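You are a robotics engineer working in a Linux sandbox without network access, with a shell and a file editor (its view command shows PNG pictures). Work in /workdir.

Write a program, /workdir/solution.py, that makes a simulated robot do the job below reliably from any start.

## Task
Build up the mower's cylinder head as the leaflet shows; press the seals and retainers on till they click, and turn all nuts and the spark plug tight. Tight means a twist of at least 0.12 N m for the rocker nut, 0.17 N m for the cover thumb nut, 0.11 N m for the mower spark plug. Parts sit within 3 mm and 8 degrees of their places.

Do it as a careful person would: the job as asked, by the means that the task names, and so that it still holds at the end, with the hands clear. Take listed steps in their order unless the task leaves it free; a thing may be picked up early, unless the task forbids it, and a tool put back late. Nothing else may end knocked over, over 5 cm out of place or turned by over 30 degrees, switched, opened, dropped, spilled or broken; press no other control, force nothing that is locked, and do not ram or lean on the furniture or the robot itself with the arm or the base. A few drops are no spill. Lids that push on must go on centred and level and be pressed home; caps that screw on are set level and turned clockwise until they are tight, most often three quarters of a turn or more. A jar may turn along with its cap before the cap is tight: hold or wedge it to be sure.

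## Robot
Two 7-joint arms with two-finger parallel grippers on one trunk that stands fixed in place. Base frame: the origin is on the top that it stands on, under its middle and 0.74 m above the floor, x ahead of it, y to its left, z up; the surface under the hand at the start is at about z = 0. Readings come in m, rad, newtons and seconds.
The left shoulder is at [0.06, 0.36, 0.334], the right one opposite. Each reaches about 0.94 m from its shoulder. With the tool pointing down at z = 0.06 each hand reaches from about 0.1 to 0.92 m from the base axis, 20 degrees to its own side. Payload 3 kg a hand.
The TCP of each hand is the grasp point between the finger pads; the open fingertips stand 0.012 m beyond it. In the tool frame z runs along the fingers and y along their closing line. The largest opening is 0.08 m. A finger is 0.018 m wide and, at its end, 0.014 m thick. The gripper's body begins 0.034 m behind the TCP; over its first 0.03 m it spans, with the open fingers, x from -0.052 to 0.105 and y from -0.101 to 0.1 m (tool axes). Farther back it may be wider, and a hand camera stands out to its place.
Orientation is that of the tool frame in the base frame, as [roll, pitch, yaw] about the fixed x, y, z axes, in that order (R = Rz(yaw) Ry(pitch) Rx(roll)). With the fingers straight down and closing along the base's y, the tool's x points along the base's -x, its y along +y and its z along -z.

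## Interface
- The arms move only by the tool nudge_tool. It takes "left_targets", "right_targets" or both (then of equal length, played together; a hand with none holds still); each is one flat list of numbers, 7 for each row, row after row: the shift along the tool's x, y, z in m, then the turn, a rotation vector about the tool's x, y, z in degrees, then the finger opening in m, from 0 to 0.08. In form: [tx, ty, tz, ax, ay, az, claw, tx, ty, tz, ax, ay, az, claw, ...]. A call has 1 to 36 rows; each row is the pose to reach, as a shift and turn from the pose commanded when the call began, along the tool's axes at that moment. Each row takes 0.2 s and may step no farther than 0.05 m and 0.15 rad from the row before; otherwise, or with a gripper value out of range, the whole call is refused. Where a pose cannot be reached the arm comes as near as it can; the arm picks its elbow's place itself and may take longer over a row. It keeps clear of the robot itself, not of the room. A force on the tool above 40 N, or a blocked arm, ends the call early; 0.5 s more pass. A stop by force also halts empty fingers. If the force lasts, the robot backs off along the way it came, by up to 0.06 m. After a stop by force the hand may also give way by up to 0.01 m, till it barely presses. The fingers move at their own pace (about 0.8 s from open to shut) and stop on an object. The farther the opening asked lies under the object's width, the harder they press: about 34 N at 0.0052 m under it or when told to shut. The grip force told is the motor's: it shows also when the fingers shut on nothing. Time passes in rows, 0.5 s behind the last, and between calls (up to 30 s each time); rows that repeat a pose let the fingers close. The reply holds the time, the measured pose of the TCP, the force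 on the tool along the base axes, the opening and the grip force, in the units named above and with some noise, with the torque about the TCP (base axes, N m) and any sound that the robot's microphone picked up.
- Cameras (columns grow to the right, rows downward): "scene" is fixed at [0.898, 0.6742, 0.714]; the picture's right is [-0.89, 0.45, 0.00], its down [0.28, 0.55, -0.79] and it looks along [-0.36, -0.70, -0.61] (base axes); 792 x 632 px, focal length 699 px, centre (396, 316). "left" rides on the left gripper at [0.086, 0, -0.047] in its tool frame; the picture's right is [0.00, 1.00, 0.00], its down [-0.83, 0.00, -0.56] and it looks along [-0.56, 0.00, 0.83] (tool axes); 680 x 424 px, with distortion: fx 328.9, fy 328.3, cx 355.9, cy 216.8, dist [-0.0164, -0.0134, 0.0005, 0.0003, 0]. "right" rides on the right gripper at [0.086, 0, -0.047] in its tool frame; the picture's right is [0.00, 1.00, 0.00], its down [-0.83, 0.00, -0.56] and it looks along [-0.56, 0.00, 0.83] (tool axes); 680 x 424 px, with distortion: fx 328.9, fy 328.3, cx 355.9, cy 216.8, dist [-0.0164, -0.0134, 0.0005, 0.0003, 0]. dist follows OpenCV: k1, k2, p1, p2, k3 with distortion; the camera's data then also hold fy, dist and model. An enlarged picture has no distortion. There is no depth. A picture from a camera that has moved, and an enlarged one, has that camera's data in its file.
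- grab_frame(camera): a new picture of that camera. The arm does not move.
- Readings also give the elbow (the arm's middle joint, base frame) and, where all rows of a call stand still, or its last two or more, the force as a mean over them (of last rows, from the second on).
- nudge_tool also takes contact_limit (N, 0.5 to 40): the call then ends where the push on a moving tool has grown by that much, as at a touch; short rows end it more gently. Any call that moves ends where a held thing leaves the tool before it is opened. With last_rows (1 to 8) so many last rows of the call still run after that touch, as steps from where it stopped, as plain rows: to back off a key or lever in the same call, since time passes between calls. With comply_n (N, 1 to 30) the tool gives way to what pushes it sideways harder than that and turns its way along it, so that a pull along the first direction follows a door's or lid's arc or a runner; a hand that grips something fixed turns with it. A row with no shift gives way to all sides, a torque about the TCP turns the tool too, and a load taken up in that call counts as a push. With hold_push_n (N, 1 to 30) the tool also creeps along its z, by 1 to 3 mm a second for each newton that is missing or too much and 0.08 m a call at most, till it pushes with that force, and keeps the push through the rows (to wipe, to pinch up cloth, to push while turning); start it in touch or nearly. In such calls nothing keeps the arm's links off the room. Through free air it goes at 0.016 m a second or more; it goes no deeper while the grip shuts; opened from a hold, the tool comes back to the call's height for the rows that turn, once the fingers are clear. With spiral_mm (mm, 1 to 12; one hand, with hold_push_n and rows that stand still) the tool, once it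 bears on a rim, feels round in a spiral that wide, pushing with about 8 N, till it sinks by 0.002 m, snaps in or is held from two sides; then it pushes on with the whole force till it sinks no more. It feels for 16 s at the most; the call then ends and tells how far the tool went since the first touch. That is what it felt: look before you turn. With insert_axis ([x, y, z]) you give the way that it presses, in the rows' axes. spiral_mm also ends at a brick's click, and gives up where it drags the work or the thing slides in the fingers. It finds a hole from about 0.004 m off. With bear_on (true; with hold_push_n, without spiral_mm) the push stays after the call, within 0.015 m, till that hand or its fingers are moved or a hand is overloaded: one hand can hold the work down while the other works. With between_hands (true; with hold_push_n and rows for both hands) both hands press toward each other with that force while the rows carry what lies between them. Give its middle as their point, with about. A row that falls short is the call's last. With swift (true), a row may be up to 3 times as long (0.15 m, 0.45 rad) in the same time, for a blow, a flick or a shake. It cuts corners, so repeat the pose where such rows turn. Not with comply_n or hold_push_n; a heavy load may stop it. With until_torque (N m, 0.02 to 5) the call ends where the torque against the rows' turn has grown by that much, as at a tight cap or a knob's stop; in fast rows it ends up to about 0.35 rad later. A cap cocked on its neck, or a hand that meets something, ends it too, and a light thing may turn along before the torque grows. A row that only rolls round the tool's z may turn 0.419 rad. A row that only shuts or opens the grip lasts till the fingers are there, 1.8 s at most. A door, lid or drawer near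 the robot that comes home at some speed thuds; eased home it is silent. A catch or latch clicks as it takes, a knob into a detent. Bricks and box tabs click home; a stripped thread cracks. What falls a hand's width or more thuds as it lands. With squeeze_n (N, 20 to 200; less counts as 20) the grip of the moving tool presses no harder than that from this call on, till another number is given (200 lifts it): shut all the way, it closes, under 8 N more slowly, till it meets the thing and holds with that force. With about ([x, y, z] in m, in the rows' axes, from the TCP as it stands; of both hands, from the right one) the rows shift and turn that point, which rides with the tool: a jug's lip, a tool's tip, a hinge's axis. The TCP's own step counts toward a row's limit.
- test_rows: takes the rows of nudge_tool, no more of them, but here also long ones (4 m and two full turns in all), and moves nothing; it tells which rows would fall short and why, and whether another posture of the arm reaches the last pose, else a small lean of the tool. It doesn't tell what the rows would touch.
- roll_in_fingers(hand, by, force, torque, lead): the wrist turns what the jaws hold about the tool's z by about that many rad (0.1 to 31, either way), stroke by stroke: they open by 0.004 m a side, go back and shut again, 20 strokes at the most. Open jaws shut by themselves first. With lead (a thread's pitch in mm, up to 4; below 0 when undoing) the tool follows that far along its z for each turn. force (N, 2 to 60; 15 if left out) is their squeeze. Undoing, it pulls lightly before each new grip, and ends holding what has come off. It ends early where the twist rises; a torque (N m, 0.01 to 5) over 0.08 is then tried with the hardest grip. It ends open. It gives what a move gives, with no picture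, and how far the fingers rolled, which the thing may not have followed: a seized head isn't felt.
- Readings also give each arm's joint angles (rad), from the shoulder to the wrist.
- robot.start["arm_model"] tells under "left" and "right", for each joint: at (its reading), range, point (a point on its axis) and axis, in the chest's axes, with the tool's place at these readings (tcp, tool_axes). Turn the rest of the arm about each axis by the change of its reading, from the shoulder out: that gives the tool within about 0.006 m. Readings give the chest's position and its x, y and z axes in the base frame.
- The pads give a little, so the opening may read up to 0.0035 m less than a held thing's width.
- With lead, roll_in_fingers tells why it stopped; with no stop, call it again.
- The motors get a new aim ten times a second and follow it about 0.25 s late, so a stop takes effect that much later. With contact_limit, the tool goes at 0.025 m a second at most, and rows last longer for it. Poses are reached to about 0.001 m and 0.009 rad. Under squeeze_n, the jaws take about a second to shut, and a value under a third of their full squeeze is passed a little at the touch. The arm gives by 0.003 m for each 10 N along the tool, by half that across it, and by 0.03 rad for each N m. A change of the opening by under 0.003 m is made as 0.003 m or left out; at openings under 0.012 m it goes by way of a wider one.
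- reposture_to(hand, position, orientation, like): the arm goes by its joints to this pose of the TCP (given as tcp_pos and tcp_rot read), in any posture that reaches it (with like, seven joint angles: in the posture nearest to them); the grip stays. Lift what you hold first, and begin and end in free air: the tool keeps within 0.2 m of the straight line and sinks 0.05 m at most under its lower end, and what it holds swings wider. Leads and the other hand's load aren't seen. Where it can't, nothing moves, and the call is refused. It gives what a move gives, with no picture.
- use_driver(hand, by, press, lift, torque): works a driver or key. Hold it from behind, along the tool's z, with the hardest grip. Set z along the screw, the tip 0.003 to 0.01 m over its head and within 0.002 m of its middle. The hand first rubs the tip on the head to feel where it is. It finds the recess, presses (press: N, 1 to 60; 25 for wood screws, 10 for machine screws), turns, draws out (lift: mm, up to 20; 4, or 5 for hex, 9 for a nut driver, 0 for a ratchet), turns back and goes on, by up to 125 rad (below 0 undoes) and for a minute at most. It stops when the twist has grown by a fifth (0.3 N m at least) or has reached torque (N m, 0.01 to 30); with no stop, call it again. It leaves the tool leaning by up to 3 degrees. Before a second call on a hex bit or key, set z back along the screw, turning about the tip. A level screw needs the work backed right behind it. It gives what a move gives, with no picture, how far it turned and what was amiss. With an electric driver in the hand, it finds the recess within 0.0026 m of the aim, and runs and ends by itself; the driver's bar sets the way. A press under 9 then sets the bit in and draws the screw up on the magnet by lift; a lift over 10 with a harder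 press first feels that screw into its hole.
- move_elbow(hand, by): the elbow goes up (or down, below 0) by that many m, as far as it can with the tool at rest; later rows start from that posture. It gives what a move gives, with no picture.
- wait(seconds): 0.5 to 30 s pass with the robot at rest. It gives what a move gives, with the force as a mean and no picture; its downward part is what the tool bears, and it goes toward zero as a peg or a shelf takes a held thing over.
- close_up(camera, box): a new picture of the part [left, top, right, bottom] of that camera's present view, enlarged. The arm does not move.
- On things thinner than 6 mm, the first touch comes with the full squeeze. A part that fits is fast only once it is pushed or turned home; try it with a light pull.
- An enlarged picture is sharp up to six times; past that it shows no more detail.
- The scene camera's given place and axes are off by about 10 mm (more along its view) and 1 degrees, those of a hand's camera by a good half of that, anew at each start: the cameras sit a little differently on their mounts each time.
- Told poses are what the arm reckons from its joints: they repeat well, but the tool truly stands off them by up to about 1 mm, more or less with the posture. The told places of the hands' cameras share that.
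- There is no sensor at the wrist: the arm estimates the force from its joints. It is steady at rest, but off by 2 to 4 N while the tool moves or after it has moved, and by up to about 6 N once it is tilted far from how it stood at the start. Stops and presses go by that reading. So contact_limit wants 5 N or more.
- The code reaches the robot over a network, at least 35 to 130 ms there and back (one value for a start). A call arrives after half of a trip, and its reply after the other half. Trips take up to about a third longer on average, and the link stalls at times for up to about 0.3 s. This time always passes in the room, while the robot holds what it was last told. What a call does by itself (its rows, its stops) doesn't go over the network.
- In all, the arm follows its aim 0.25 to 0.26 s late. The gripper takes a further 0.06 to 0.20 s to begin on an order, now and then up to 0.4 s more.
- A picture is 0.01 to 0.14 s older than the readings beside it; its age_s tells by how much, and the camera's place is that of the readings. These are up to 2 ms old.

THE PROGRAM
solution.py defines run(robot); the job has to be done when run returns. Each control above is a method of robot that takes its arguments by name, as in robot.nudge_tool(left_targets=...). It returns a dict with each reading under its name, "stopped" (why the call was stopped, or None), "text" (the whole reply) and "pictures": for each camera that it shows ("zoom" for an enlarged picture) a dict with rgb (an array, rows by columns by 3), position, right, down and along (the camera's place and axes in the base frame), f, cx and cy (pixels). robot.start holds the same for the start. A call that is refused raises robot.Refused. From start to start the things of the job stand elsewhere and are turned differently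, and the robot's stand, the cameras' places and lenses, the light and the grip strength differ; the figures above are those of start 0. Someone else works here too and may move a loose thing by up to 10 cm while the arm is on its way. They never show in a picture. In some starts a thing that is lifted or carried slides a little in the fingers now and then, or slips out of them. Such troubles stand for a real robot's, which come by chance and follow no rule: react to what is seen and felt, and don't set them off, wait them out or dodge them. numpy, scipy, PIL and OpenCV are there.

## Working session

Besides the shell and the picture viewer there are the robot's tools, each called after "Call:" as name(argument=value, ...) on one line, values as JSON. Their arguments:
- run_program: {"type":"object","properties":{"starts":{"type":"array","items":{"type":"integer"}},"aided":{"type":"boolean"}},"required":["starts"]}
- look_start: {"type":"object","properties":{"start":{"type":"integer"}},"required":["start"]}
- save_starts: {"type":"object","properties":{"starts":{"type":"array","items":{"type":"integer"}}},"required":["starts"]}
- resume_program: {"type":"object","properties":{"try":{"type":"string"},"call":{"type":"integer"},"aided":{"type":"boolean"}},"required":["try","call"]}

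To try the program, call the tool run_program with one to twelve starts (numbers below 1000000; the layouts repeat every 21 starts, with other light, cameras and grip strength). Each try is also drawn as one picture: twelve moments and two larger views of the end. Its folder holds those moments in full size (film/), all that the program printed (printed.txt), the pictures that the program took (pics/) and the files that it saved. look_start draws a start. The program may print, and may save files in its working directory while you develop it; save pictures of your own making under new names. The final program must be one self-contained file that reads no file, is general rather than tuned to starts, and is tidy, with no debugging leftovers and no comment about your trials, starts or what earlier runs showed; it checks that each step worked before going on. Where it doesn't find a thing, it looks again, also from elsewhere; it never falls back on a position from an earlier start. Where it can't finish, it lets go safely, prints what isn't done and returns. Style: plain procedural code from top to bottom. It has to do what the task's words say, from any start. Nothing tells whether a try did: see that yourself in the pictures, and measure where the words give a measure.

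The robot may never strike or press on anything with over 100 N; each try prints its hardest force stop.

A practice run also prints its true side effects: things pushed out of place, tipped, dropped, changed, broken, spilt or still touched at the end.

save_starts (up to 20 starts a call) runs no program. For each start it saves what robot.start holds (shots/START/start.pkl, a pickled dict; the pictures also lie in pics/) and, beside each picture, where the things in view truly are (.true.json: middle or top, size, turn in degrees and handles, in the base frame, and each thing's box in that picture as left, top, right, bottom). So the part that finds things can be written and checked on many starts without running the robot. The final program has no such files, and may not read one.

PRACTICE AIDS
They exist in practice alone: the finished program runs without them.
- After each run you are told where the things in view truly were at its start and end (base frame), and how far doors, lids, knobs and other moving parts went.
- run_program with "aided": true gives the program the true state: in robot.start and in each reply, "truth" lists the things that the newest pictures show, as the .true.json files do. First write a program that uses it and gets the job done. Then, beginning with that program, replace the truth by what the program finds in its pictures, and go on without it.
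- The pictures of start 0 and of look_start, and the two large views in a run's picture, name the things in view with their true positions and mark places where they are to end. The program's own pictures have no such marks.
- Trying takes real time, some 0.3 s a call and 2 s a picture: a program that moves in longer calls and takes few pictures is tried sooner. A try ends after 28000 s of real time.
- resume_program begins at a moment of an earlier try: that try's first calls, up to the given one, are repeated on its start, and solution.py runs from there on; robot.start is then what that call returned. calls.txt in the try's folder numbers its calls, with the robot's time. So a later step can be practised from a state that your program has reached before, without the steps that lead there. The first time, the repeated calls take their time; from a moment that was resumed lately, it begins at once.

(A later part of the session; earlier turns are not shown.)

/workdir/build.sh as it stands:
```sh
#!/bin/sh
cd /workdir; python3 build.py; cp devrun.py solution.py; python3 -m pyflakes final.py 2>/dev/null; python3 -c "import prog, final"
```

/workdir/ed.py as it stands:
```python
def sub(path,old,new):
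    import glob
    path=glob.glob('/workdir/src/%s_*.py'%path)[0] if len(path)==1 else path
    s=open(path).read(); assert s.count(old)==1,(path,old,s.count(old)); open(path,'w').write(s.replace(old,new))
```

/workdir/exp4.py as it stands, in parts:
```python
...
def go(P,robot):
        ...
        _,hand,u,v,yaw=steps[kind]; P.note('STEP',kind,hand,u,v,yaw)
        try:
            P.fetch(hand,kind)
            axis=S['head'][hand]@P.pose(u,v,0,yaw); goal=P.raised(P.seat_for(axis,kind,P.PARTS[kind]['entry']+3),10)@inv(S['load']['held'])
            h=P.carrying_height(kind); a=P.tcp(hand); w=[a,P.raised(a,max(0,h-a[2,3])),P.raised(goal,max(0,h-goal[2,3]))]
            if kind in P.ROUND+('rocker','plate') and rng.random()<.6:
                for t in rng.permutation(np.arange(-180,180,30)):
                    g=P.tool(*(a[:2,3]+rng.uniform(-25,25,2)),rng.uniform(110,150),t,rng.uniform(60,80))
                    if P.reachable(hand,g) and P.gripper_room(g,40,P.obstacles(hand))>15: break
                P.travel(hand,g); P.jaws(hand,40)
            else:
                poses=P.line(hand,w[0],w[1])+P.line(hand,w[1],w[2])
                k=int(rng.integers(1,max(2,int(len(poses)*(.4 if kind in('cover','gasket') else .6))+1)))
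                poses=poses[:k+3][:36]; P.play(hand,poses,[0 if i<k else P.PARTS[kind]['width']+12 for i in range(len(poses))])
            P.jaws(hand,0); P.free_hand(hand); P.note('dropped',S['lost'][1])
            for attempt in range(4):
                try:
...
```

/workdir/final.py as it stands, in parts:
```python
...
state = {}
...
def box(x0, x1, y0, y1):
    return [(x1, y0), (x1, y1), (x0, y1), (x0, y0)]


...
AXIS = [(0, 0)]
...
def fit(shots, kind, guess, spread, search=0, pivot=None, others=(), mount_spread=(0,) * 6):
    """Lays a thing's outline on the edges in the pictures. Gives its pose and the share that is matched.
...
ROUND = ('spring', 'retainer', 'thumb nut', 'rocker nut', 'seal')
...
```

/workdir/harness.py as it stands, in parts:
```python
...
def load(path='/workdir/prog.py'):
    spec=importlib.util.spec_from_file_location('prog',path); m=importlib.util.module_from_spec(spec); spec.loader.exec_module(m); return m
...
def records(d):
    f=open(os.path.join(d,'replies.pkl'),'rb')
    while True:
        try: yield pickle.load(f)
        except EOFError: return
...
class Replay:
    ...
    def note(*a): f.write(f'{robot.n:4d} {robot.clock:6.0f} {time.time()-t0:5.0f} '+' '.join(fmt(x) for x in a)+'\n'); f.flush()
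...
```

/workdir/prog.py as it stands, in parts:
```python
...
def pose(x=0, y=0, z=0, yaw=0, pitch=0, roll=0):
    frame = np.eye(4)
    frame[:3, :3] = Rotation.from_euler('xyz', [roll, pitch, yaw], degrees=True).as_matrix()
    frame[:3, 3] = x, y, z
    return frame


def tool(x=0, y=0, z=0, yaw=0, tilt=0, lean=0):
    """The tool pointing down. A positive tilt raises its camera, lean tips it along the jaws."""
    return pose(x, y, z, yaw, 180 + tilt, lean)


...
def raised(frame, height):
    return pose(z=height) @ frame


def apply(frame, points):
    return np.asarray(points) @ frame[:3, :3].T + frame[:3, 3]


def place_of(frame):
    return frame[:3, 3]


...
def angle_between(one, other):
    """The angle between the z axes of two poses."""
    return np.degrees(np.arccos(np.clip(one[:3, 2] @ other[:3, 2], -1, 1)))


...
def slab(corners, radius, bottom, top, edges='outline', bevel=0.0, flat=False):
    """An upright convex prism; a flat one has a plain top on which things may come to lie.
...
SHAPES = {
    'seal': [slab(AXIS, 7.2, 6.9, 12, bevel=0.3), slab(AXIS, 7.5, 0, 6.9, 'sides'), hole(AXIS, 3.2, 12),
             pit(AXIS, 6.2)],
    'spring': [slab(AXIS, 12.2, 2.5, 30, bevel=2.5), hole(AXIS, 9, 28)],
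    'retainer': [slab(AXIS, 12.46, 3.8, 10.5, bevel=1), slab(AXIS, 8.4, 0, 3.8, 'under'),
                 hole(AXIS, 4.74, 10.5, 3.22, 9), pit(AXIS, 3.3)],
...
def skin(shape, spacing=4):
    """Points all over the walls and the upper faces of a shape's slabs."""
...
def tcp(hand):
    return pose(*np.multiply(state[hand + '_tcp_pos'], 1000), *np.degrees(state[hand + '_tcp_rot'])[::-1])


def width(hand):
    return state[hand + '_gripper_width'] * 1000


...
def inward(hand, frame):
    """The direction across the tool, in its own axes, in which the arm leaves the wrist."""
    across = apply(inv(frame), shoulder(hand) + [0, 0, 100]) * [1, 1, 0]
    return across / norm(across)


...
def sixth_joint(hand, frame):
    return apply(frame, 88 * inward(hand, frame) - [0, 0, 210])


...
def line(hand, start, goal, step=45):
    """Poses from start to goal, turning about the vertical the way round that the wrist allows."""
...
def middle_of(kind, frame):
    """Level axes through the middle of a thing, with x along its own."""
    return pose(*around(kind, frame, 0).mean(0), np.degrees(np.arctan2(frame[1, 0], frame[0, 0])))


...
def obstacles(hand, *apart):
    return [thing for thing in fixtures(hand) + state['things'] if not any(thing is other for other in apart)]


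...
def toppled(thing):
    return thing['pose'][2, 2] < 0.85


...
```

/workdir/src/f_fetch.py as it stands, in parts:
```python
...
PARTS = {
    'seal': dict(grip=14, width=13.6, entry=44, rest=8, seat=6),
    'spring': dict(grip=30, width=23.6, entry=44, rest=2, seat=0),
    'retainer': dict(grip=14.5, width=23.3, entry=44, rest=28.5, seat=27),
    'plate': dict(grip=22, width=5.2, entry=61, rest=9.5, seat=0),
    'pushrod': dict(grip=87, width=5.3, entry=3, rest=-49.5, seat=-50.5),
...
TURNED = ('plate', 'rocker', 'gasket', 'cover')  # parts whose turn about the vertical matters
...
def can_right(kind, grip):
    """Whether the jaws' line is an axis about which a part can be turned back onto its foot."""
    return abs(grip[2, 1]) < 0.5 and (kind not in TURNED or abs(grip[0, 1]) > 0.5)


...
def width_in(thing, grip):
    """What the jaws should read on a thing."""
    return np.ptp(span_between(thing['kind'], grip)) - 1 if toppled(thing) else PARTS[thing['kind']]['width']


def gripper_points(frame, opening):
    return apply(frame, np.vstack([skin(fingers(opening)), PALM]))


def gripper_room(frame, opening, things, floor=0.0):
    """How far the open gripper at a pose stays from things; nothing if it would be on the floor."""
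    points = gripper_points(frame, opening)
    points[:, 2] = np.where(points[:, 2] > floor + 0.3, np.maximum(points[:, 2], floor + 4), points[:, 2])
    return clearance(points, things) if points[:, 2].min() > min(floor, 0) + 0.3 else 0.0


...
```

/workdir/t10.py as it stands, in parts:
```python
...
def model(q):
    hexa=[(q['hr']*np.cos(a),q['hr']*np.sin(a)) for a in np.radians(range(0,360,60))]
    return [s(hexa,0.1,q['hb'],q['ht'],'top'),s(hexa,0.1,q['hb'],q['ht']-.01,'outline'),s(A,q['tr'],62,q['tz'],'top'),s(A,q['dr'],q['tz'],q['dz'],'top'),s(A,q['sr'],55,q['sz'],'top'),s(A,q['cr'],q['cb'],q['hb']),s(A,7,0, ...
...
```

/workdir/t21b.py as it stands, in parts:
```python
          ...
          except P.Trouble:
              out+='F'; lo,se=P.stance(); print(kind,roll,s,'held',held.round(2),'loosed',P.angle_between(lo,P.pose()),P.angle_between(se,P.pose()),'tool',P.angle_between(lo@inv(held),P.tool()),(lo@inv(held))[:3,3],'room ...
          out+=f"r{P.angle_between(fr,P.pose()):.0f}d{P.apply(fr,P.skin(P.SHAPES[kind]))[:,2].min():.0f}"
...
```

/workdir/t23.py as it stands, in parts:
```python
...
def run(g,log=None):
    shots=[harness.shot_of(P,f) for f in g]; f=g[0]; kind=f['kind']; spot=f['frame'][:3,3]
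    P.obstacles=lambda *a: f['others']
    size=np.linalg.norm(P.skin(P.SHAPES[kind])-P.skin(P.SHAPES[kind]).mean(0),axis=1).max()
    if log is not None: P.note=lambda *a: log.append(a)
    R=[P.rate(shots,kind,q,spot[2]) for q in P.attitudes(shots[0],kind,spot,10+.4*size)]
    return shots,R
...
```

```bash
cd /workdir; cat kin.py; cat > t25.py <<'E'
import harness,numpy as np,glob,sys
from numpy.linalg import inv,norm
from scipy.spatial.transform import Rotation as R
P=harness.load(); S=P.state
def fk(model,q,chest):
    T=np.eye(4); pts=[]; axs=[]
    for j,a in zip(model['joints'] if 'joints' in model else model,q):
        p=np.array(j['point'])*1000; ax=np.array(j['axis']); pts.append(P.apply(T,p)); axs.append(T[:3,:3]@ax)
        M=np.eye(4); M[:3,:3]=R.from_rotvec(ax*(a-j['at'])).as_matrix(); M[:3,3]=p-M[:3,:3]@p; T=T@M
    return np.array(pts)+chest,np.array(axs)
n=0; head=[dict(kind='head',pose=P.pose(415,-60,85))]
for name,kw,r in harness.records('runs/027_start17'):
    if name=='start': M=r['arm_model']; print(M['right'].keys()); continue
    if 'refused' in r: continue
    n+=1
    if n in (148,149,150,167,168,170,184,186):
        S.update(r); pts,axs=fk(M['right'],r['right_joint angles'],np.array([0,0,334.]))
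        sk=P.apply(head[0]['pose'],P.skin(P.SHAPES['head'],2)); w=pts[5]; d=norm(sk-w,axis=1); c=sk[d.argmin()]
        tops=P.apply(head[0]['pose'],[[0,26,61],[0,-26,61]])
        fr=np.array([axs[4],axs[5],np.cross(axs[4],axs[5])])
        print(n,'j5',pts[4].round(),'j6',w.round(),'heur',P.sixth_joint('right',P.tcp('right')).round(),'nearest',c.round(),round(d.min()),'posts in link5 axes',[(fr@(t-w)).round() for t in tops])
E
python3 t25.py
```

```text
import harness,sys,numpy as np,pickle
from numpy.linalg import inv,norm
P=harness.load()
st=pickle.load(open('shots/0/start.pkl','rb'))
D=[]
for d in sys.argv[1:]:
    for nm,kw,r in harness.records('runs/'+d):
        if nm!='nudge_tool' or 'refused' in r: continue
        h='left' if 'left_targets' in kw else 'right'
        T=P.pose(*np.multiply(r[h+'_tcp_pos'],1000),*np.degrees(r[h+'_tcp_rot'])[::-1]); D.append((h,T,np.degrees(r[h+'_joint angles']),np.array(r[h+'_elbow'])*1000))
for hh in (0,75,150,225,300):
    e=[]
    for h,T,q,el in D:
        l=P.apply(inv(T),P.shoulder(h)+[0,0,hh]); e.append(P.wrap(np.degrees(np.arctan2(l[1],l[0]))+45*P.SIDE[h]-(q[6]+45)*P.SIDE[h]))
    e=np.array(e); print(hh,np.percentile(e,[0,1,10,50,90,99,100]).round())
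e=np.array([P.wrap(P.wrist_roll(h,T)-(q[6]+45)*P.SIDE[h]) for h,T,q,el in D]); print('old',np.percentile(e,[0,1,10,50,90,99,100]).round())
Q=np.array([q for h,T,q,el in D if h=='left']); print(Q.min(0).round(),Q.max(0).round())
B=sorted(zip(abs(e),range(len(e))))[::-1]
for a,i in B[:400:40]:
    h,T,q,el=D[i]; print(h,round(e[i]),T[:3,3].round(),round(P.yaw_of(T)),round(np.degrees(np.arccos(-T[2,2]))),q.round())
dict_keys(['at', 'range', 'point', 'axis', 'slides', 'tcp', 'tool_axes'])Traceback (most recent call last):
  File "/workdir/t25.py", line 17, in <module>
    S.update(r); pts,axs=fk(M['right'],r['right_joint angles'],np.array([0,0,334.]))
                         ~~^^^^^^^^^^^^^^^^^^^^^^^^^^^^^^^^^^^^^^^^^^^^^^^^^^^^^^^^^
  File "/workdir/t25.py", line 8, in fk
    p=np.array(j['point'])*1000; ax=np.array(j['axis']); pts.append(P.apply(T,p)); axs.append(T[:3,:3]@ax)
               ~^^^^^^^^^
TypeError: string indices must be integers, not 'str'
```

```bash
cd /workdir; python3 - <<'E'
s=open('t25.py').read()
s=s.replace("for j,a in zip(model['joints'] if 'joints' in model else model,q):","for j,a in zip([{k:model[k][i] for k in('at','point','axis')} for i in range(7)],q):")
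open('t25.py','w').write(s)
E
python3 t25.py
```

```text
dict_keys(['at', 'range', 'point', 'axis', 'slides', 'tcp', 'tool_axes'])
148 j5 [ 495. -107.  246.] j6 [ 495. -107.  246.] heur [476. -93. 237.] nearest [418. -87. 146.] 128 posts in link5 axes [array([ 53., 136.,  16.]), array([ 48., 116., -32.])]
149 j5 [ 497. -108.  228.] j6 [ 497. -108.  228.] heur [477. -93. 219.] nearest [418. -87. 146.] 116 posts in link5 axes [array([ 38., 130.,  24.]), array([ 34., 111., -24.])]
150 j5 [ 497. -107.  229.] j6 [ 497. -107.  229.] heur [477. -93. 219.] nearest [418. -87. 146.] 116 posts in link5 axes [array([ 38., 130.,  23.]), array([ 34., 110., -25.])]
167 j5 [ 479. -100.  238.] j6 [ 479. -100.  238.] heur [473. -95. 237.] nearest [418. -87. 146.] 111 posts in link5 axes [array([ 39., 124.,  -3.]), array([ 41.,  95., -46.])]
168 j5 [ 480. -101.  230.] j6 [ 480. -101.  230.] heur [474. -95. 229.] nearest [418. -87. 146.] 105 posts in link5 axes [array([ 32., 121.,   0.]), array([ 34.,  92., -43.])]
170 j5 [ 480. -101.  230.] j6 [ 480. -101.  230.] heur [474. -95. 229.] nearest [418. -87. 146.] 105 posts in link5 axes [array([ 32., 121.,   1.]), array([ 34.,  92., -42.])]
184 j5 [465. -82. 246.] j6 [465. -82. 246.] heur [474. -93. 258.] nearest [418. -86. 146.] 111 posts in link5 axes [array([ 37., 108., -42.]), array([ 43.,  70., -76.])]
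186 j5 [465. -82. 237.] j6 [465. -82. 237.] heur [474. -93. 248.] nearest [418. -86. 146.] 102 posts in link5 axes [array([ 30., 104., -37.]), array([ 36.,  66., -72.])]
```

View /workdir/runs/027_start17/film/05_283s.png

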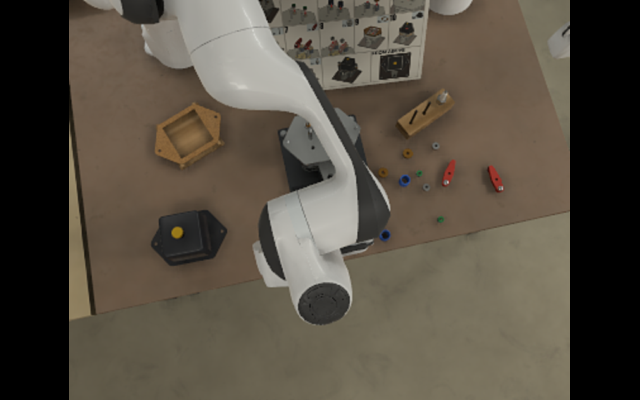

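```bash
cd /workdir; python3 - <<'E'
from ed import sub
sub('a','''             slab(box(68, 105, -22, 22), 0.1, -95, -44), slab(AXIS, 52, -210, -110)])
''','''             slab(box(68, 105, -22, 22), 0.1, -95, -44), slab(AXIS, 52, -210, -110)])
WRIST = skin([slab(AXIS, 52, -55, 135)], 12)  # along the sixth joint's axis
SKINS = {kind: skin(shape, 2 if np.abs(shape[0]['points']).max() < 40 else 4) for kind, shape in SHAPES.items()}
''')
sub('b','''def stretch(hand, frame):''','''def wrist_points(hand, frame):
    """The bulge at the forearm's end. With a tilted tool it may hang lower, as the elbow happens to lie."""
    x, y, _ = inward(hand, frame)
    points = apply(frame @ pose(88 * x, 88 * y, -210, np.degrees(np.arctan2(y, x)), 0, -90), WRIST)
    return points - [0, 0, min(15, angle_between(frame, tool()) / 2)]


def stretch(hand, frame):''')
sub('b',"> 100 * norm(side):","> 70 * norm(side):")
sub('c',"edges != 'none' and kind != 'plate':","edges != 'none' and kind not in ('plate', 'plug'):")
sub('e',"points = apply(frame, skin(SHAPES[kind]))","points = apply(frame, SKINS[kind])")
sub('e',"afloat = apply(frame, skin(SHAPES[kind]))","afloat = apply(frame, SKINS[kind])")
sub('e',"size = norm(skin(SHAPES[kind]) - skin(SHAPES[kind]).mean(0), axis=1).max()","size = norm(SKINS[kind] - SKINS[kind].mean(0), axis=1).max()")
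sub('f','''    return abs(grip[2, 1]) < 0.5 and (kind not in TURNED or abs(grip[0, 1]) > 0.5)''','''    return abs(grip[2, 1]) < 0.2 and (kind not in TURNED or abs(grip[0, 1]) > 0.97)''')
sub('f',"15 if inverted and kind in ROUND else 90 if awkward else 180)","15 if awkward or inverted and kind in ROUND else 180)")
sub('f',"+ 50 * (not can_right(kind, grip))","\n                if not can_right(kind, grip):\n                    short = 50 + abs(tilt) / 4 + abs((turn + 45) % 90 - 45)")
sub('f',"points = apply(inv(grip), skin(SHAPES[kind], 2))","points = apply(inv(grip), SKINS[kind])")
sub('f','''def gripper_room(frame, opening, things, floor=0.0):
    """How far the open gripper at a pose stays from things; nothing if it would be on the floor."""
    points = gripper_points(frame, opening)
''','''def gripper_room(hand, frame, opening, things, floor=0.0):
    """How far the open gripper and the wrist stay from things; nothing if they would be on the floor."""
    points = np.vstack([gripper_points(frame, opening), wrist_points(hand, frame)])
''')
sub('f',"gripper_room(frame @ grip,","gripper_room(hand, frame @ grip,")
sub('f',"gripper_room(raised(goal, 2),","gripper_room(hand, raised(goal, 2),")
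sub('f',"gripper_room(pose(*foot, yaw) @ inv(held), 26, things)","gripper_room(hand, pose(*foot, yaw) @ inv(held), state['load']['width'] + 13, things)")
sub('f',"in rooms if gap > 3)","in rooms if gap > 1.5)")
sub('f',"obstacles(hand), skin(SHAPES[kind]), dict","obstacles(hand), SKINS[kind], dict")
sub('f','''    if abs(width(hand) - width_in(thing, grip)) > 2.6:
        lose''','''    if (width(hand) < 3) if toppled(thing) else abs(width(hand) - PARTS[kind]['width']) > 2.6:
        lose''')
sub('f',"held=held, width=width_in(thing, grip), origin=thing)","held=held, origin=thing,\n                         width=width(hand) if toppled(thing) else PARTS[kind]['width'])")
sub('f','''        frame = fit([thing['shot'], shot], kind, frame, np.add(thing['spread'], [0, 0, 1, 0, 0, 0]), 2, others=others)[0]
        note('both', place_of(frame) - place_of(thing['pose']), place_of(frame))  #dev
        thing['pose'] = frame
''','''        if not thing.get('stray'):
            spread = np.add(thing['spread'], [0, 0, 1, 0, 0, 0])
            frame = thing['pose'] = fit([thing['shot'], shot], kind, frame, spread, 2, others=others)[0]
''')
sub('f',"(match < 0.38 or kind in state['fallen'])","(match < (0.85 if state['fallen'] else 0.38) or kind in state['fallen'])")
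E
grep -n "short = " -A3 src/f_fetch.py; ./build.sh; sed -i 's/P.gripper_room(g,40/P.gripper_room(hand,g,40/' exp4.py; sed -i "s/P.gripper_room(P.raised(lo/P.gripper_room('left',P.raised(lo/" t21b.py
cat > t26.py <<'E'
import t23,numpy as np,sys,re,ast
from multiprocessing import Pool
P=t23.P; E=t23.load()
def one(g):
    log=[]; shots,R=t23.run(g,log); i=max(range(len(R)),key=lambda i:R[i][0]); sc,b=R[i]; kind=b['kind']
    ang=P.angle_between(b['pose'],P.pose()); second=max([r[0] for r in R if P.angle_between(r[1]['pose'],b['pose'])>30 and not(kind in P.OTHER_END and P.angle_between(r[1]['pose'],b['pose'])>150)],default=-999)
    mid=P.place_of(P.middle_of(kind,b['pose'])); line=[l for l in open(g[0]['dir']+'/log.txt') if l.split()[3]=='examine' and int(l.split()[0])==g[-1]['shot']['call']][0]
    T=ast.literal_eval(line[line.index('[['):])[0]; T=sorted(T,key=lambda t:np.hypot(t[0][0]-mid[0],t[0][1]-mid[1]))[:1]
    t=f"{T[0][2]:4d} d{np.hypot(T[0][0][0]-mid[0],T[0][0][1]-mid[1]):.0f} dz{mid[2]-T[0][0][2]:.1f}" if T else '-'
    return kind,f"{g[0]['dir'][-2:]}:{g[-1]['shot']['call']} n{len(g)} {sc:.0f}/{second:.0f} m{log[i][2]:.2f} c{log[i][3]:.2f} a{ang:.0f} T{t}"
if __name__=='__main__':
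    G=[g for g in E if len(sys.argv)<2 or g[0]['kind'] in sys.argv[1:]]
    with Pool(2) as p: R=p.map(one,G,1)
    for k in P.FALLS:
        if any(a==k for a,b in R): print(k,'\n  ',' | '.join(b for a,b in R if a==k))
E
time python3 t26.py
```

```text
69:                short = abs(needed - np.clip(needed, -28, 52)) 
70-                if not can_right(kind, grip):
71:                    short = 50 + abs(tilt) / 4 + abs((turn + 45) % 90 - 45)
72-                if awkward or short < 24:
73-                    found.append((grip @ pose(y=span_between(kind, grip).mean()), short / 2))
74-    return found
seal 
   14:152 n3 151/16 m0.99 c0.94 a0 T   0 d1 dz1.9 | 14:173 n3 112/-5 m0.74 c0.63 a179 T 180 d1 dz2.0 | 14:179 n3 89/5 m0.68 c0.63 a178 T 180 d1 dz2.2 | 14:196 n3 126/-3 m0.76 c0.63 a178 T 180 d0 dz2.1 | 14:214 n3 98/-104 m0.69 c0.94 a91 T  94 d1 dz2.4 | 14:231 n3 146/6 m0.97 c0.98 a0 T   0 d1 dz1.9 | 16:422 n3 102/-49 m0.72 c0.96 a91 T  94 d1 dz1.6 | 16:429 n3 80/-60 m0.66 c0.96 a90 T  94 d1 dz1.6 | 16:454 n3 85/-66 m0.68 c0.98 a91 T  94 d1 dz1.6 | 16:471 n3 104/-4 m0.82 c0.89 a1 T   0 d0 dz1.2 | 17:478 n3 114/17 m0.86 c0.87 a0 T- | 17:484 n3 101/8 m0.81 c0.92 a0 T- | 19:362 n3 82/-25 m0.75 c0.94 a0 T   0 d0 dz0.5 | 19:368 n3 142/-19 m0.96 c0.97 a0 T   0 d1 dz0.5
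spring 
   14:408 n3 58/-13 m0.64 c0.81 a87 T  90 d1 dz2.9 | 14:414 n3 57/-5 m0.63 c0.80 a93 T  90 d2 dz2.7 | 14:430 n3 106/-32 m0.90 c0.55 a0 T   0 d0 dz1.4 | 16:74 n3 87/-101 m0.83 c0.56 a1 T   0 d0 dz0.4 | 16:80 n3 35/-62 m0.65 c0.55 a1 T   0 d0 dz0.2 | 17:356 n3 40/-25 m0.56 c0.85 a90 T  90 d1 dz0.4 | 17:363 n3 32/-34 m0.55 c0.85 a86 T  90 d1 dz1.1 | 17:384 n3 36/-29 m0.55 c0.85 a89 T  90 d1 dz0.5 | 17:403 n3 63/-17 m0.62 c0.88 a87 T  90 d1 dz0.9 | 17:409 n3 64/3 m0.63 c0.88 a89 T  90 d0 dz0.5 | 17:430 n3 67/-108 m0.78 c0.55 a0 T- | 19:544 n3 93/-26 m0.77 c0.88 a85 T  90 d1 dz1.8 | 19:550 n3 79/6 m0.70 c0.88 a86 T  90 d1 dz1.6 | 19:568 n3 105/-33 m0.88 c0.58 a1 T 180 d1 dz0.3
retainer 
   14:73 n3 211/-2 m0.97 c0.97 a1 T   0 d1 dz2.2 | 14:79 n3 210/32 m0.96 c0.98 a1 T   0 d0 dz2.2 | 14:100 n3 211/54 m0.97 c0.98 a1 T   0 d1 dz2.2 | 16:351 n3 -119/-146 m0.15 c1.00 a96 T   0 d81 dz49.0 | 16:357 n3 100/-42 m0.69 c0.96 a1 T   0 d1 dz1.5 | 16:363 n3 166/-40 m0.84 c0.97 a1 T   0 d1 dz1.5 | 16:369 n3 208/3 m0.94 c0.97 a1 T   0 d1 dz1.5 | 16:386 n3 186/-35 m0.89 c0.95 a1 T   0 d0 dz1.5 | 16:435 n3 214/-40 m0.96 c0.97 a1 T   0 d0 dz1.5 | 17:214 n3 120/66 m0.70 c0.95 a180 T 180 d0 dz0.3 | 17:220 n3 159/70 m0.78 c0.94 a179 T 180 d1 dz0.5 | 17:237 n3 175/71 m0.78 c0.96 a180 T 180 d1 dz0.4 | 17:257 n3 -28/-29 m0.39 c0.74 a92 T   0 d197 dz8.2 | 17:265 n3 111/46 m0.66 c0.95 a180 T 180 d1 dz0.3 | 17:271 n3 188/99 m0.81 c0.95 a180 T 180 d1 dz0.3 | 17:288 n3 163/-39 m0.84 c0.96 a1 T   0 d2 dz0.4 | 19:666 n3 158/63 m0.75 c0.96 a180 T 180 d0 dz0.8 | 19:672 n3 160/52 m0.75 c0.96 a180 T 180 d0 dz0.7 | 19:688 n3 125/-17 m0.72 c0.98 a90 T  90 d0 dz0.9 | 19:705 n3 135/-13 m0.77 c0.96 a0 T   0 d1 dz0.7
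plate 
   14:268 n3 776/-266 m0.91 c0.92 a1 T   0 d0 dz1.7 | 14:274 n3 837/-230 m0.95 c0.92 a1 T   0 d0 dz1.7 | 16:223 n3 824/-113 m0.94 c0.93 a0 T   0 d0 dz0.6 | 16:230 n3 637/-265 m0.83 c0.84 a0 T   0 d0 dz0.8 | 16:238 n3 801/-140 m0.93 c0.93 a0 T   0 d1 dz0.5 | 16:256 n3 737/-287 m0.89 c0.93 a0 T   0 d1 dz0.7 | 17:532 n3 797/-139 m0.92 c0.93 a0 T   0 d0 dz-0.5 | 17:551 n3 762/-150 m0.92 c0.93 a0 T   0 d0 dz0.4 | 17:558 n3 711/-268 m0.93 c0.93 a1 T   0 d0 dz-0.2 | 19:71 n3 798/-228 m0.92 c0.89 a0 T   0 d1 dz-0.1 | 19:77 n3 794/-229 m0.92 c0.89 a0 T   0 d1 dz-0.1
pushrod 
   16:149 n3 248/-999 m0.88 c0.85 a84 T  83 d1 dz0.8 | 16:155 n3 266/-999 m0.91 c0.85 a84 T  83 d1 dz1.0 | 19:456 n3 -29/-34 m0.47 c0.82 a66 T  90 d5 dz-16.6 | 19:462 n3 93/-999 m0.86 c0.75 a90 T  90 d1 dz4.9 | 19:468 n3 94/-999 m0.84 c0.75 a90 T  90 d1 dz4.9 | 19:487 n3 246/-999 m0.91 c0.81 a79 T  79 d0 dz0.8 | 19:493 n3 254/-999 m0.92 c0.82 a79 T  79 d1 dz0.7
rocker 
   14:308 n3 297/212 m0.95 c0.90 a2 T   0 d1 dz1.7 | 14:314 n3 305/220 m0.95 c0.90 a1 T   0 d1 dz1.6 | 16:180 n3 308/219 m0.96 c0.90 a1 T   0 d1 dz0.8 | 16:186 n3 310/151 m0.95 c0.90 a2 T   0 d1 dz0.9 | 17:593 n3 330/221 m0.84 c0.99 a178 T 176 d1 dz1.1 | 17:599 n3 299/217 m0.80 c0.99 a178 T 176 d1 dz1.4 | 17:616 n3 303/163 m0.94 c0.90 a1 T   0 d1 dz-0.1 | 19:604 n3 293/212 m0.79 c1.00 a177 T 176 d1 dz0.8 | 19:611 n3 307/207 m0.82 c1.00 a177 T 176 d1 dz0.8 | 19:630 n3 298/175 m0.96 c0.89 a1 T   0 d1 dz0.2
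rocker nut 
   14:555 n3 60/-3 m0.61 c0.81 a94 T  90 d1 dz1.9 | 14:561 n3 69/-4 m0.64 c0.80 a94 T  90 d0 dz1.9 | 14:567 n3 67/-0 m0.63 c0.79 a94 T  90 d1 dz2.0 | 14:583 n3 88/-10 m0.76 c0.90 a0 T   0 d0 dz1.4 | 16:512 n3 62/-23 m0.63 c0.82 a90 T  90 d1 dz0.7 | 16:519 n3 66/-21 m0.64 c0.82 a90 T  90 d1 dz0.7 | 16:536 n3 69/-8 m0.69 c0.90 a1 T   0 d1 dz0.7 | 16:546 n3 -216/-293 m0.03 c0.00 a0 T   0 d106 dz0.6 | 16:555 n3 78/9 m0.73 c0.90 a1 T   0 d1 dz0.7 | 17:448 n3 86/2 m0.76 c0.94 a0 T- | 19:290 n3 100/36 m0.69 c0.92 a179 T 180 d1 dz0.1 | 19:297 n3 93/29 m0.67 c0.93 a180 T 180 d1 dz0.0 | 19:313 n3 54/-9 m0.59 c0.80 a91 T  90 d0 dz0.2 | 19:329 n3 72/1 m0.71 c0.89 a1 T   0 d1 dz0.1
gasket 
   17:646 n1 322/-999 m0.70 c1.00 a5 T   0 d2 dz-4.8 | 17:650 n2 867/-999 m0.92 c1.00 a0 T   0 d1 dz-0.2 | 19:744 n3 1311/-999 m0.93 c1.00 a1 T   0 d1 dz0.9 | 19:750 n3 1253/-999 m0.91 c1.00 a0 T   0 d1 dz0.9 | 19:766 n3 456/-999 m0.60 c0.95 a0 T   0 d9 dz-9.8 | 19:773 n3 1255/-999 m0.91 c1.00 a0 T   0 d1 dz0.8 | 19:789 n3 -10/-999 m0.49 c0.93 a2 T   0 d11 dz-7.2 | 19:796 n3 435/-999 m0.72 c1.00 a8 T   0 d1 dz0.6 | 19:802 n3 1169/-999 m0.89 c1.00 a0 T   0 d1 dz0.7
thumb nut 
   14:467 n3 -156/-175 m0.24 c0.37 a85 T  80 d504 dz3.0 | 14:475 n3 28/-98 m0.57 c0.77 a77 T  80 d1 dz3.1 | 14:481 n3 29/-103 m0.61 c0.76 a76 T  80 d0 dz3.4 | 14:501 n3 45/-90 m0.64 c0.77 a76 T  80 d0 dz3.4 | 14:517 n3 46/-118 m0.60 c0.90 a0 T   0 d1 dz0.9 | 16:292 n3 135/-69 m0.78 c0.79 a79 T   0 d140 dz-4.6 | 16:298 n3 88/-92 m0.71 c0.75 a75 T   0 d140 dz-3.7 | 16:314 n3 97/-110 m0.75 c0.87 a0 T   0 d175 dz1.6 | 17:108 n3 142/-106 m0.73 c0.80 a81 T  81 d1 dz0.7 | 17:114 n3 73/-89 m0.60 c0.80 a78 T  81 d1 dz1.4 | 17:123 n3 125/-113 m0.86 c0.92 a0 T  81 d30 dz6.4 | 17:133 n3 -117/-122 m0.16 c0.50 a0 T  81 d7 dz6.1 |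 17:139 n3 108/-87 m0.67 c0.87 a82 T  81 d1 dz1.0 | 17:145 n3 91/-97 m0.63 c0.87 a84 T  81 d1 dz1.1 | 17:158 n3 93/-92 m0.64 c0.87 a82 T  81 d0 dz1.3 | 17:164 n3 119/-100 m0.69 c0.82 a81 T  81 d1 dz0.9 | 17:177 n3 104/-101 m0.66 c0.79 a82 T  81 d1 dz0.5 | 17:183 n3 94/-90 m0.64 c0.87 a83 T  81 d1 dz1.0 | 19:406 n3 -100/-145 m0.18 c0.47 a0 T   0 d363 dz1.1 | 19:413 n3 113/-110 m0.82 c0.91 a0 T   0 d1 dz1.0 | 19:419 n3 117/-113 m0.83 c0.91 a0 T   0 d1 dz1.0
plug 
   14:352 n3 115/-155 m0.67 c0.91 a92 T- | 14:358 n3 122/-138 m0.69 c0.91 a91 T- | 19:114 n3 81/-87 m0.64 c0.87 a90 T- | 19:120 n3 -470/-507 m0.20 c0.00 a94 T- | 19:127 n3 -76/-100 m0.39 c0.88 a91 T- | 19:135 n3 -54/-130 m0.32 c0.79 a88 T- | 19:151 n3 90/-92 m0.66 c0.88 a90 T- | 19:157 n3 86/-83 m0.65 c0.90 a90 T- | 19:173 n3 87/-118 m0.66 c0.88 a90 T- | 19:179 n3 -34/-95 m0.42 c0.76 a87 T- | 19:186 n3 -142/-166 m0.28 c0.00 a86 T- | 19:194 n3 -193/-413 m0.20 c0.79 a95 T- | 19:210 n3 -248/-264 m0.23 c0.42 a90 T- | 19:216 n3 -232/-375 m0.22 c0.52 a86 T- | 19:222 n3 83/-30 m0.63 c0.90 a89 T- | 19:228 n3 78/-48 m0.61 c0.90 a90 T- | 19:245 n3 -200/-407 m0.25 c0.57 a87 T- | 19:251 n3 -252/-278 m0.14 c0.60 a92 T- | 19:257 n3 105/-46 m0.64 c0.90 a89 T- | 19:263 n3 75/-88 m0.60 c0.90 a89 T-
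real	1m48.478s
user	3m31.566s
sys	0m2.271s
```

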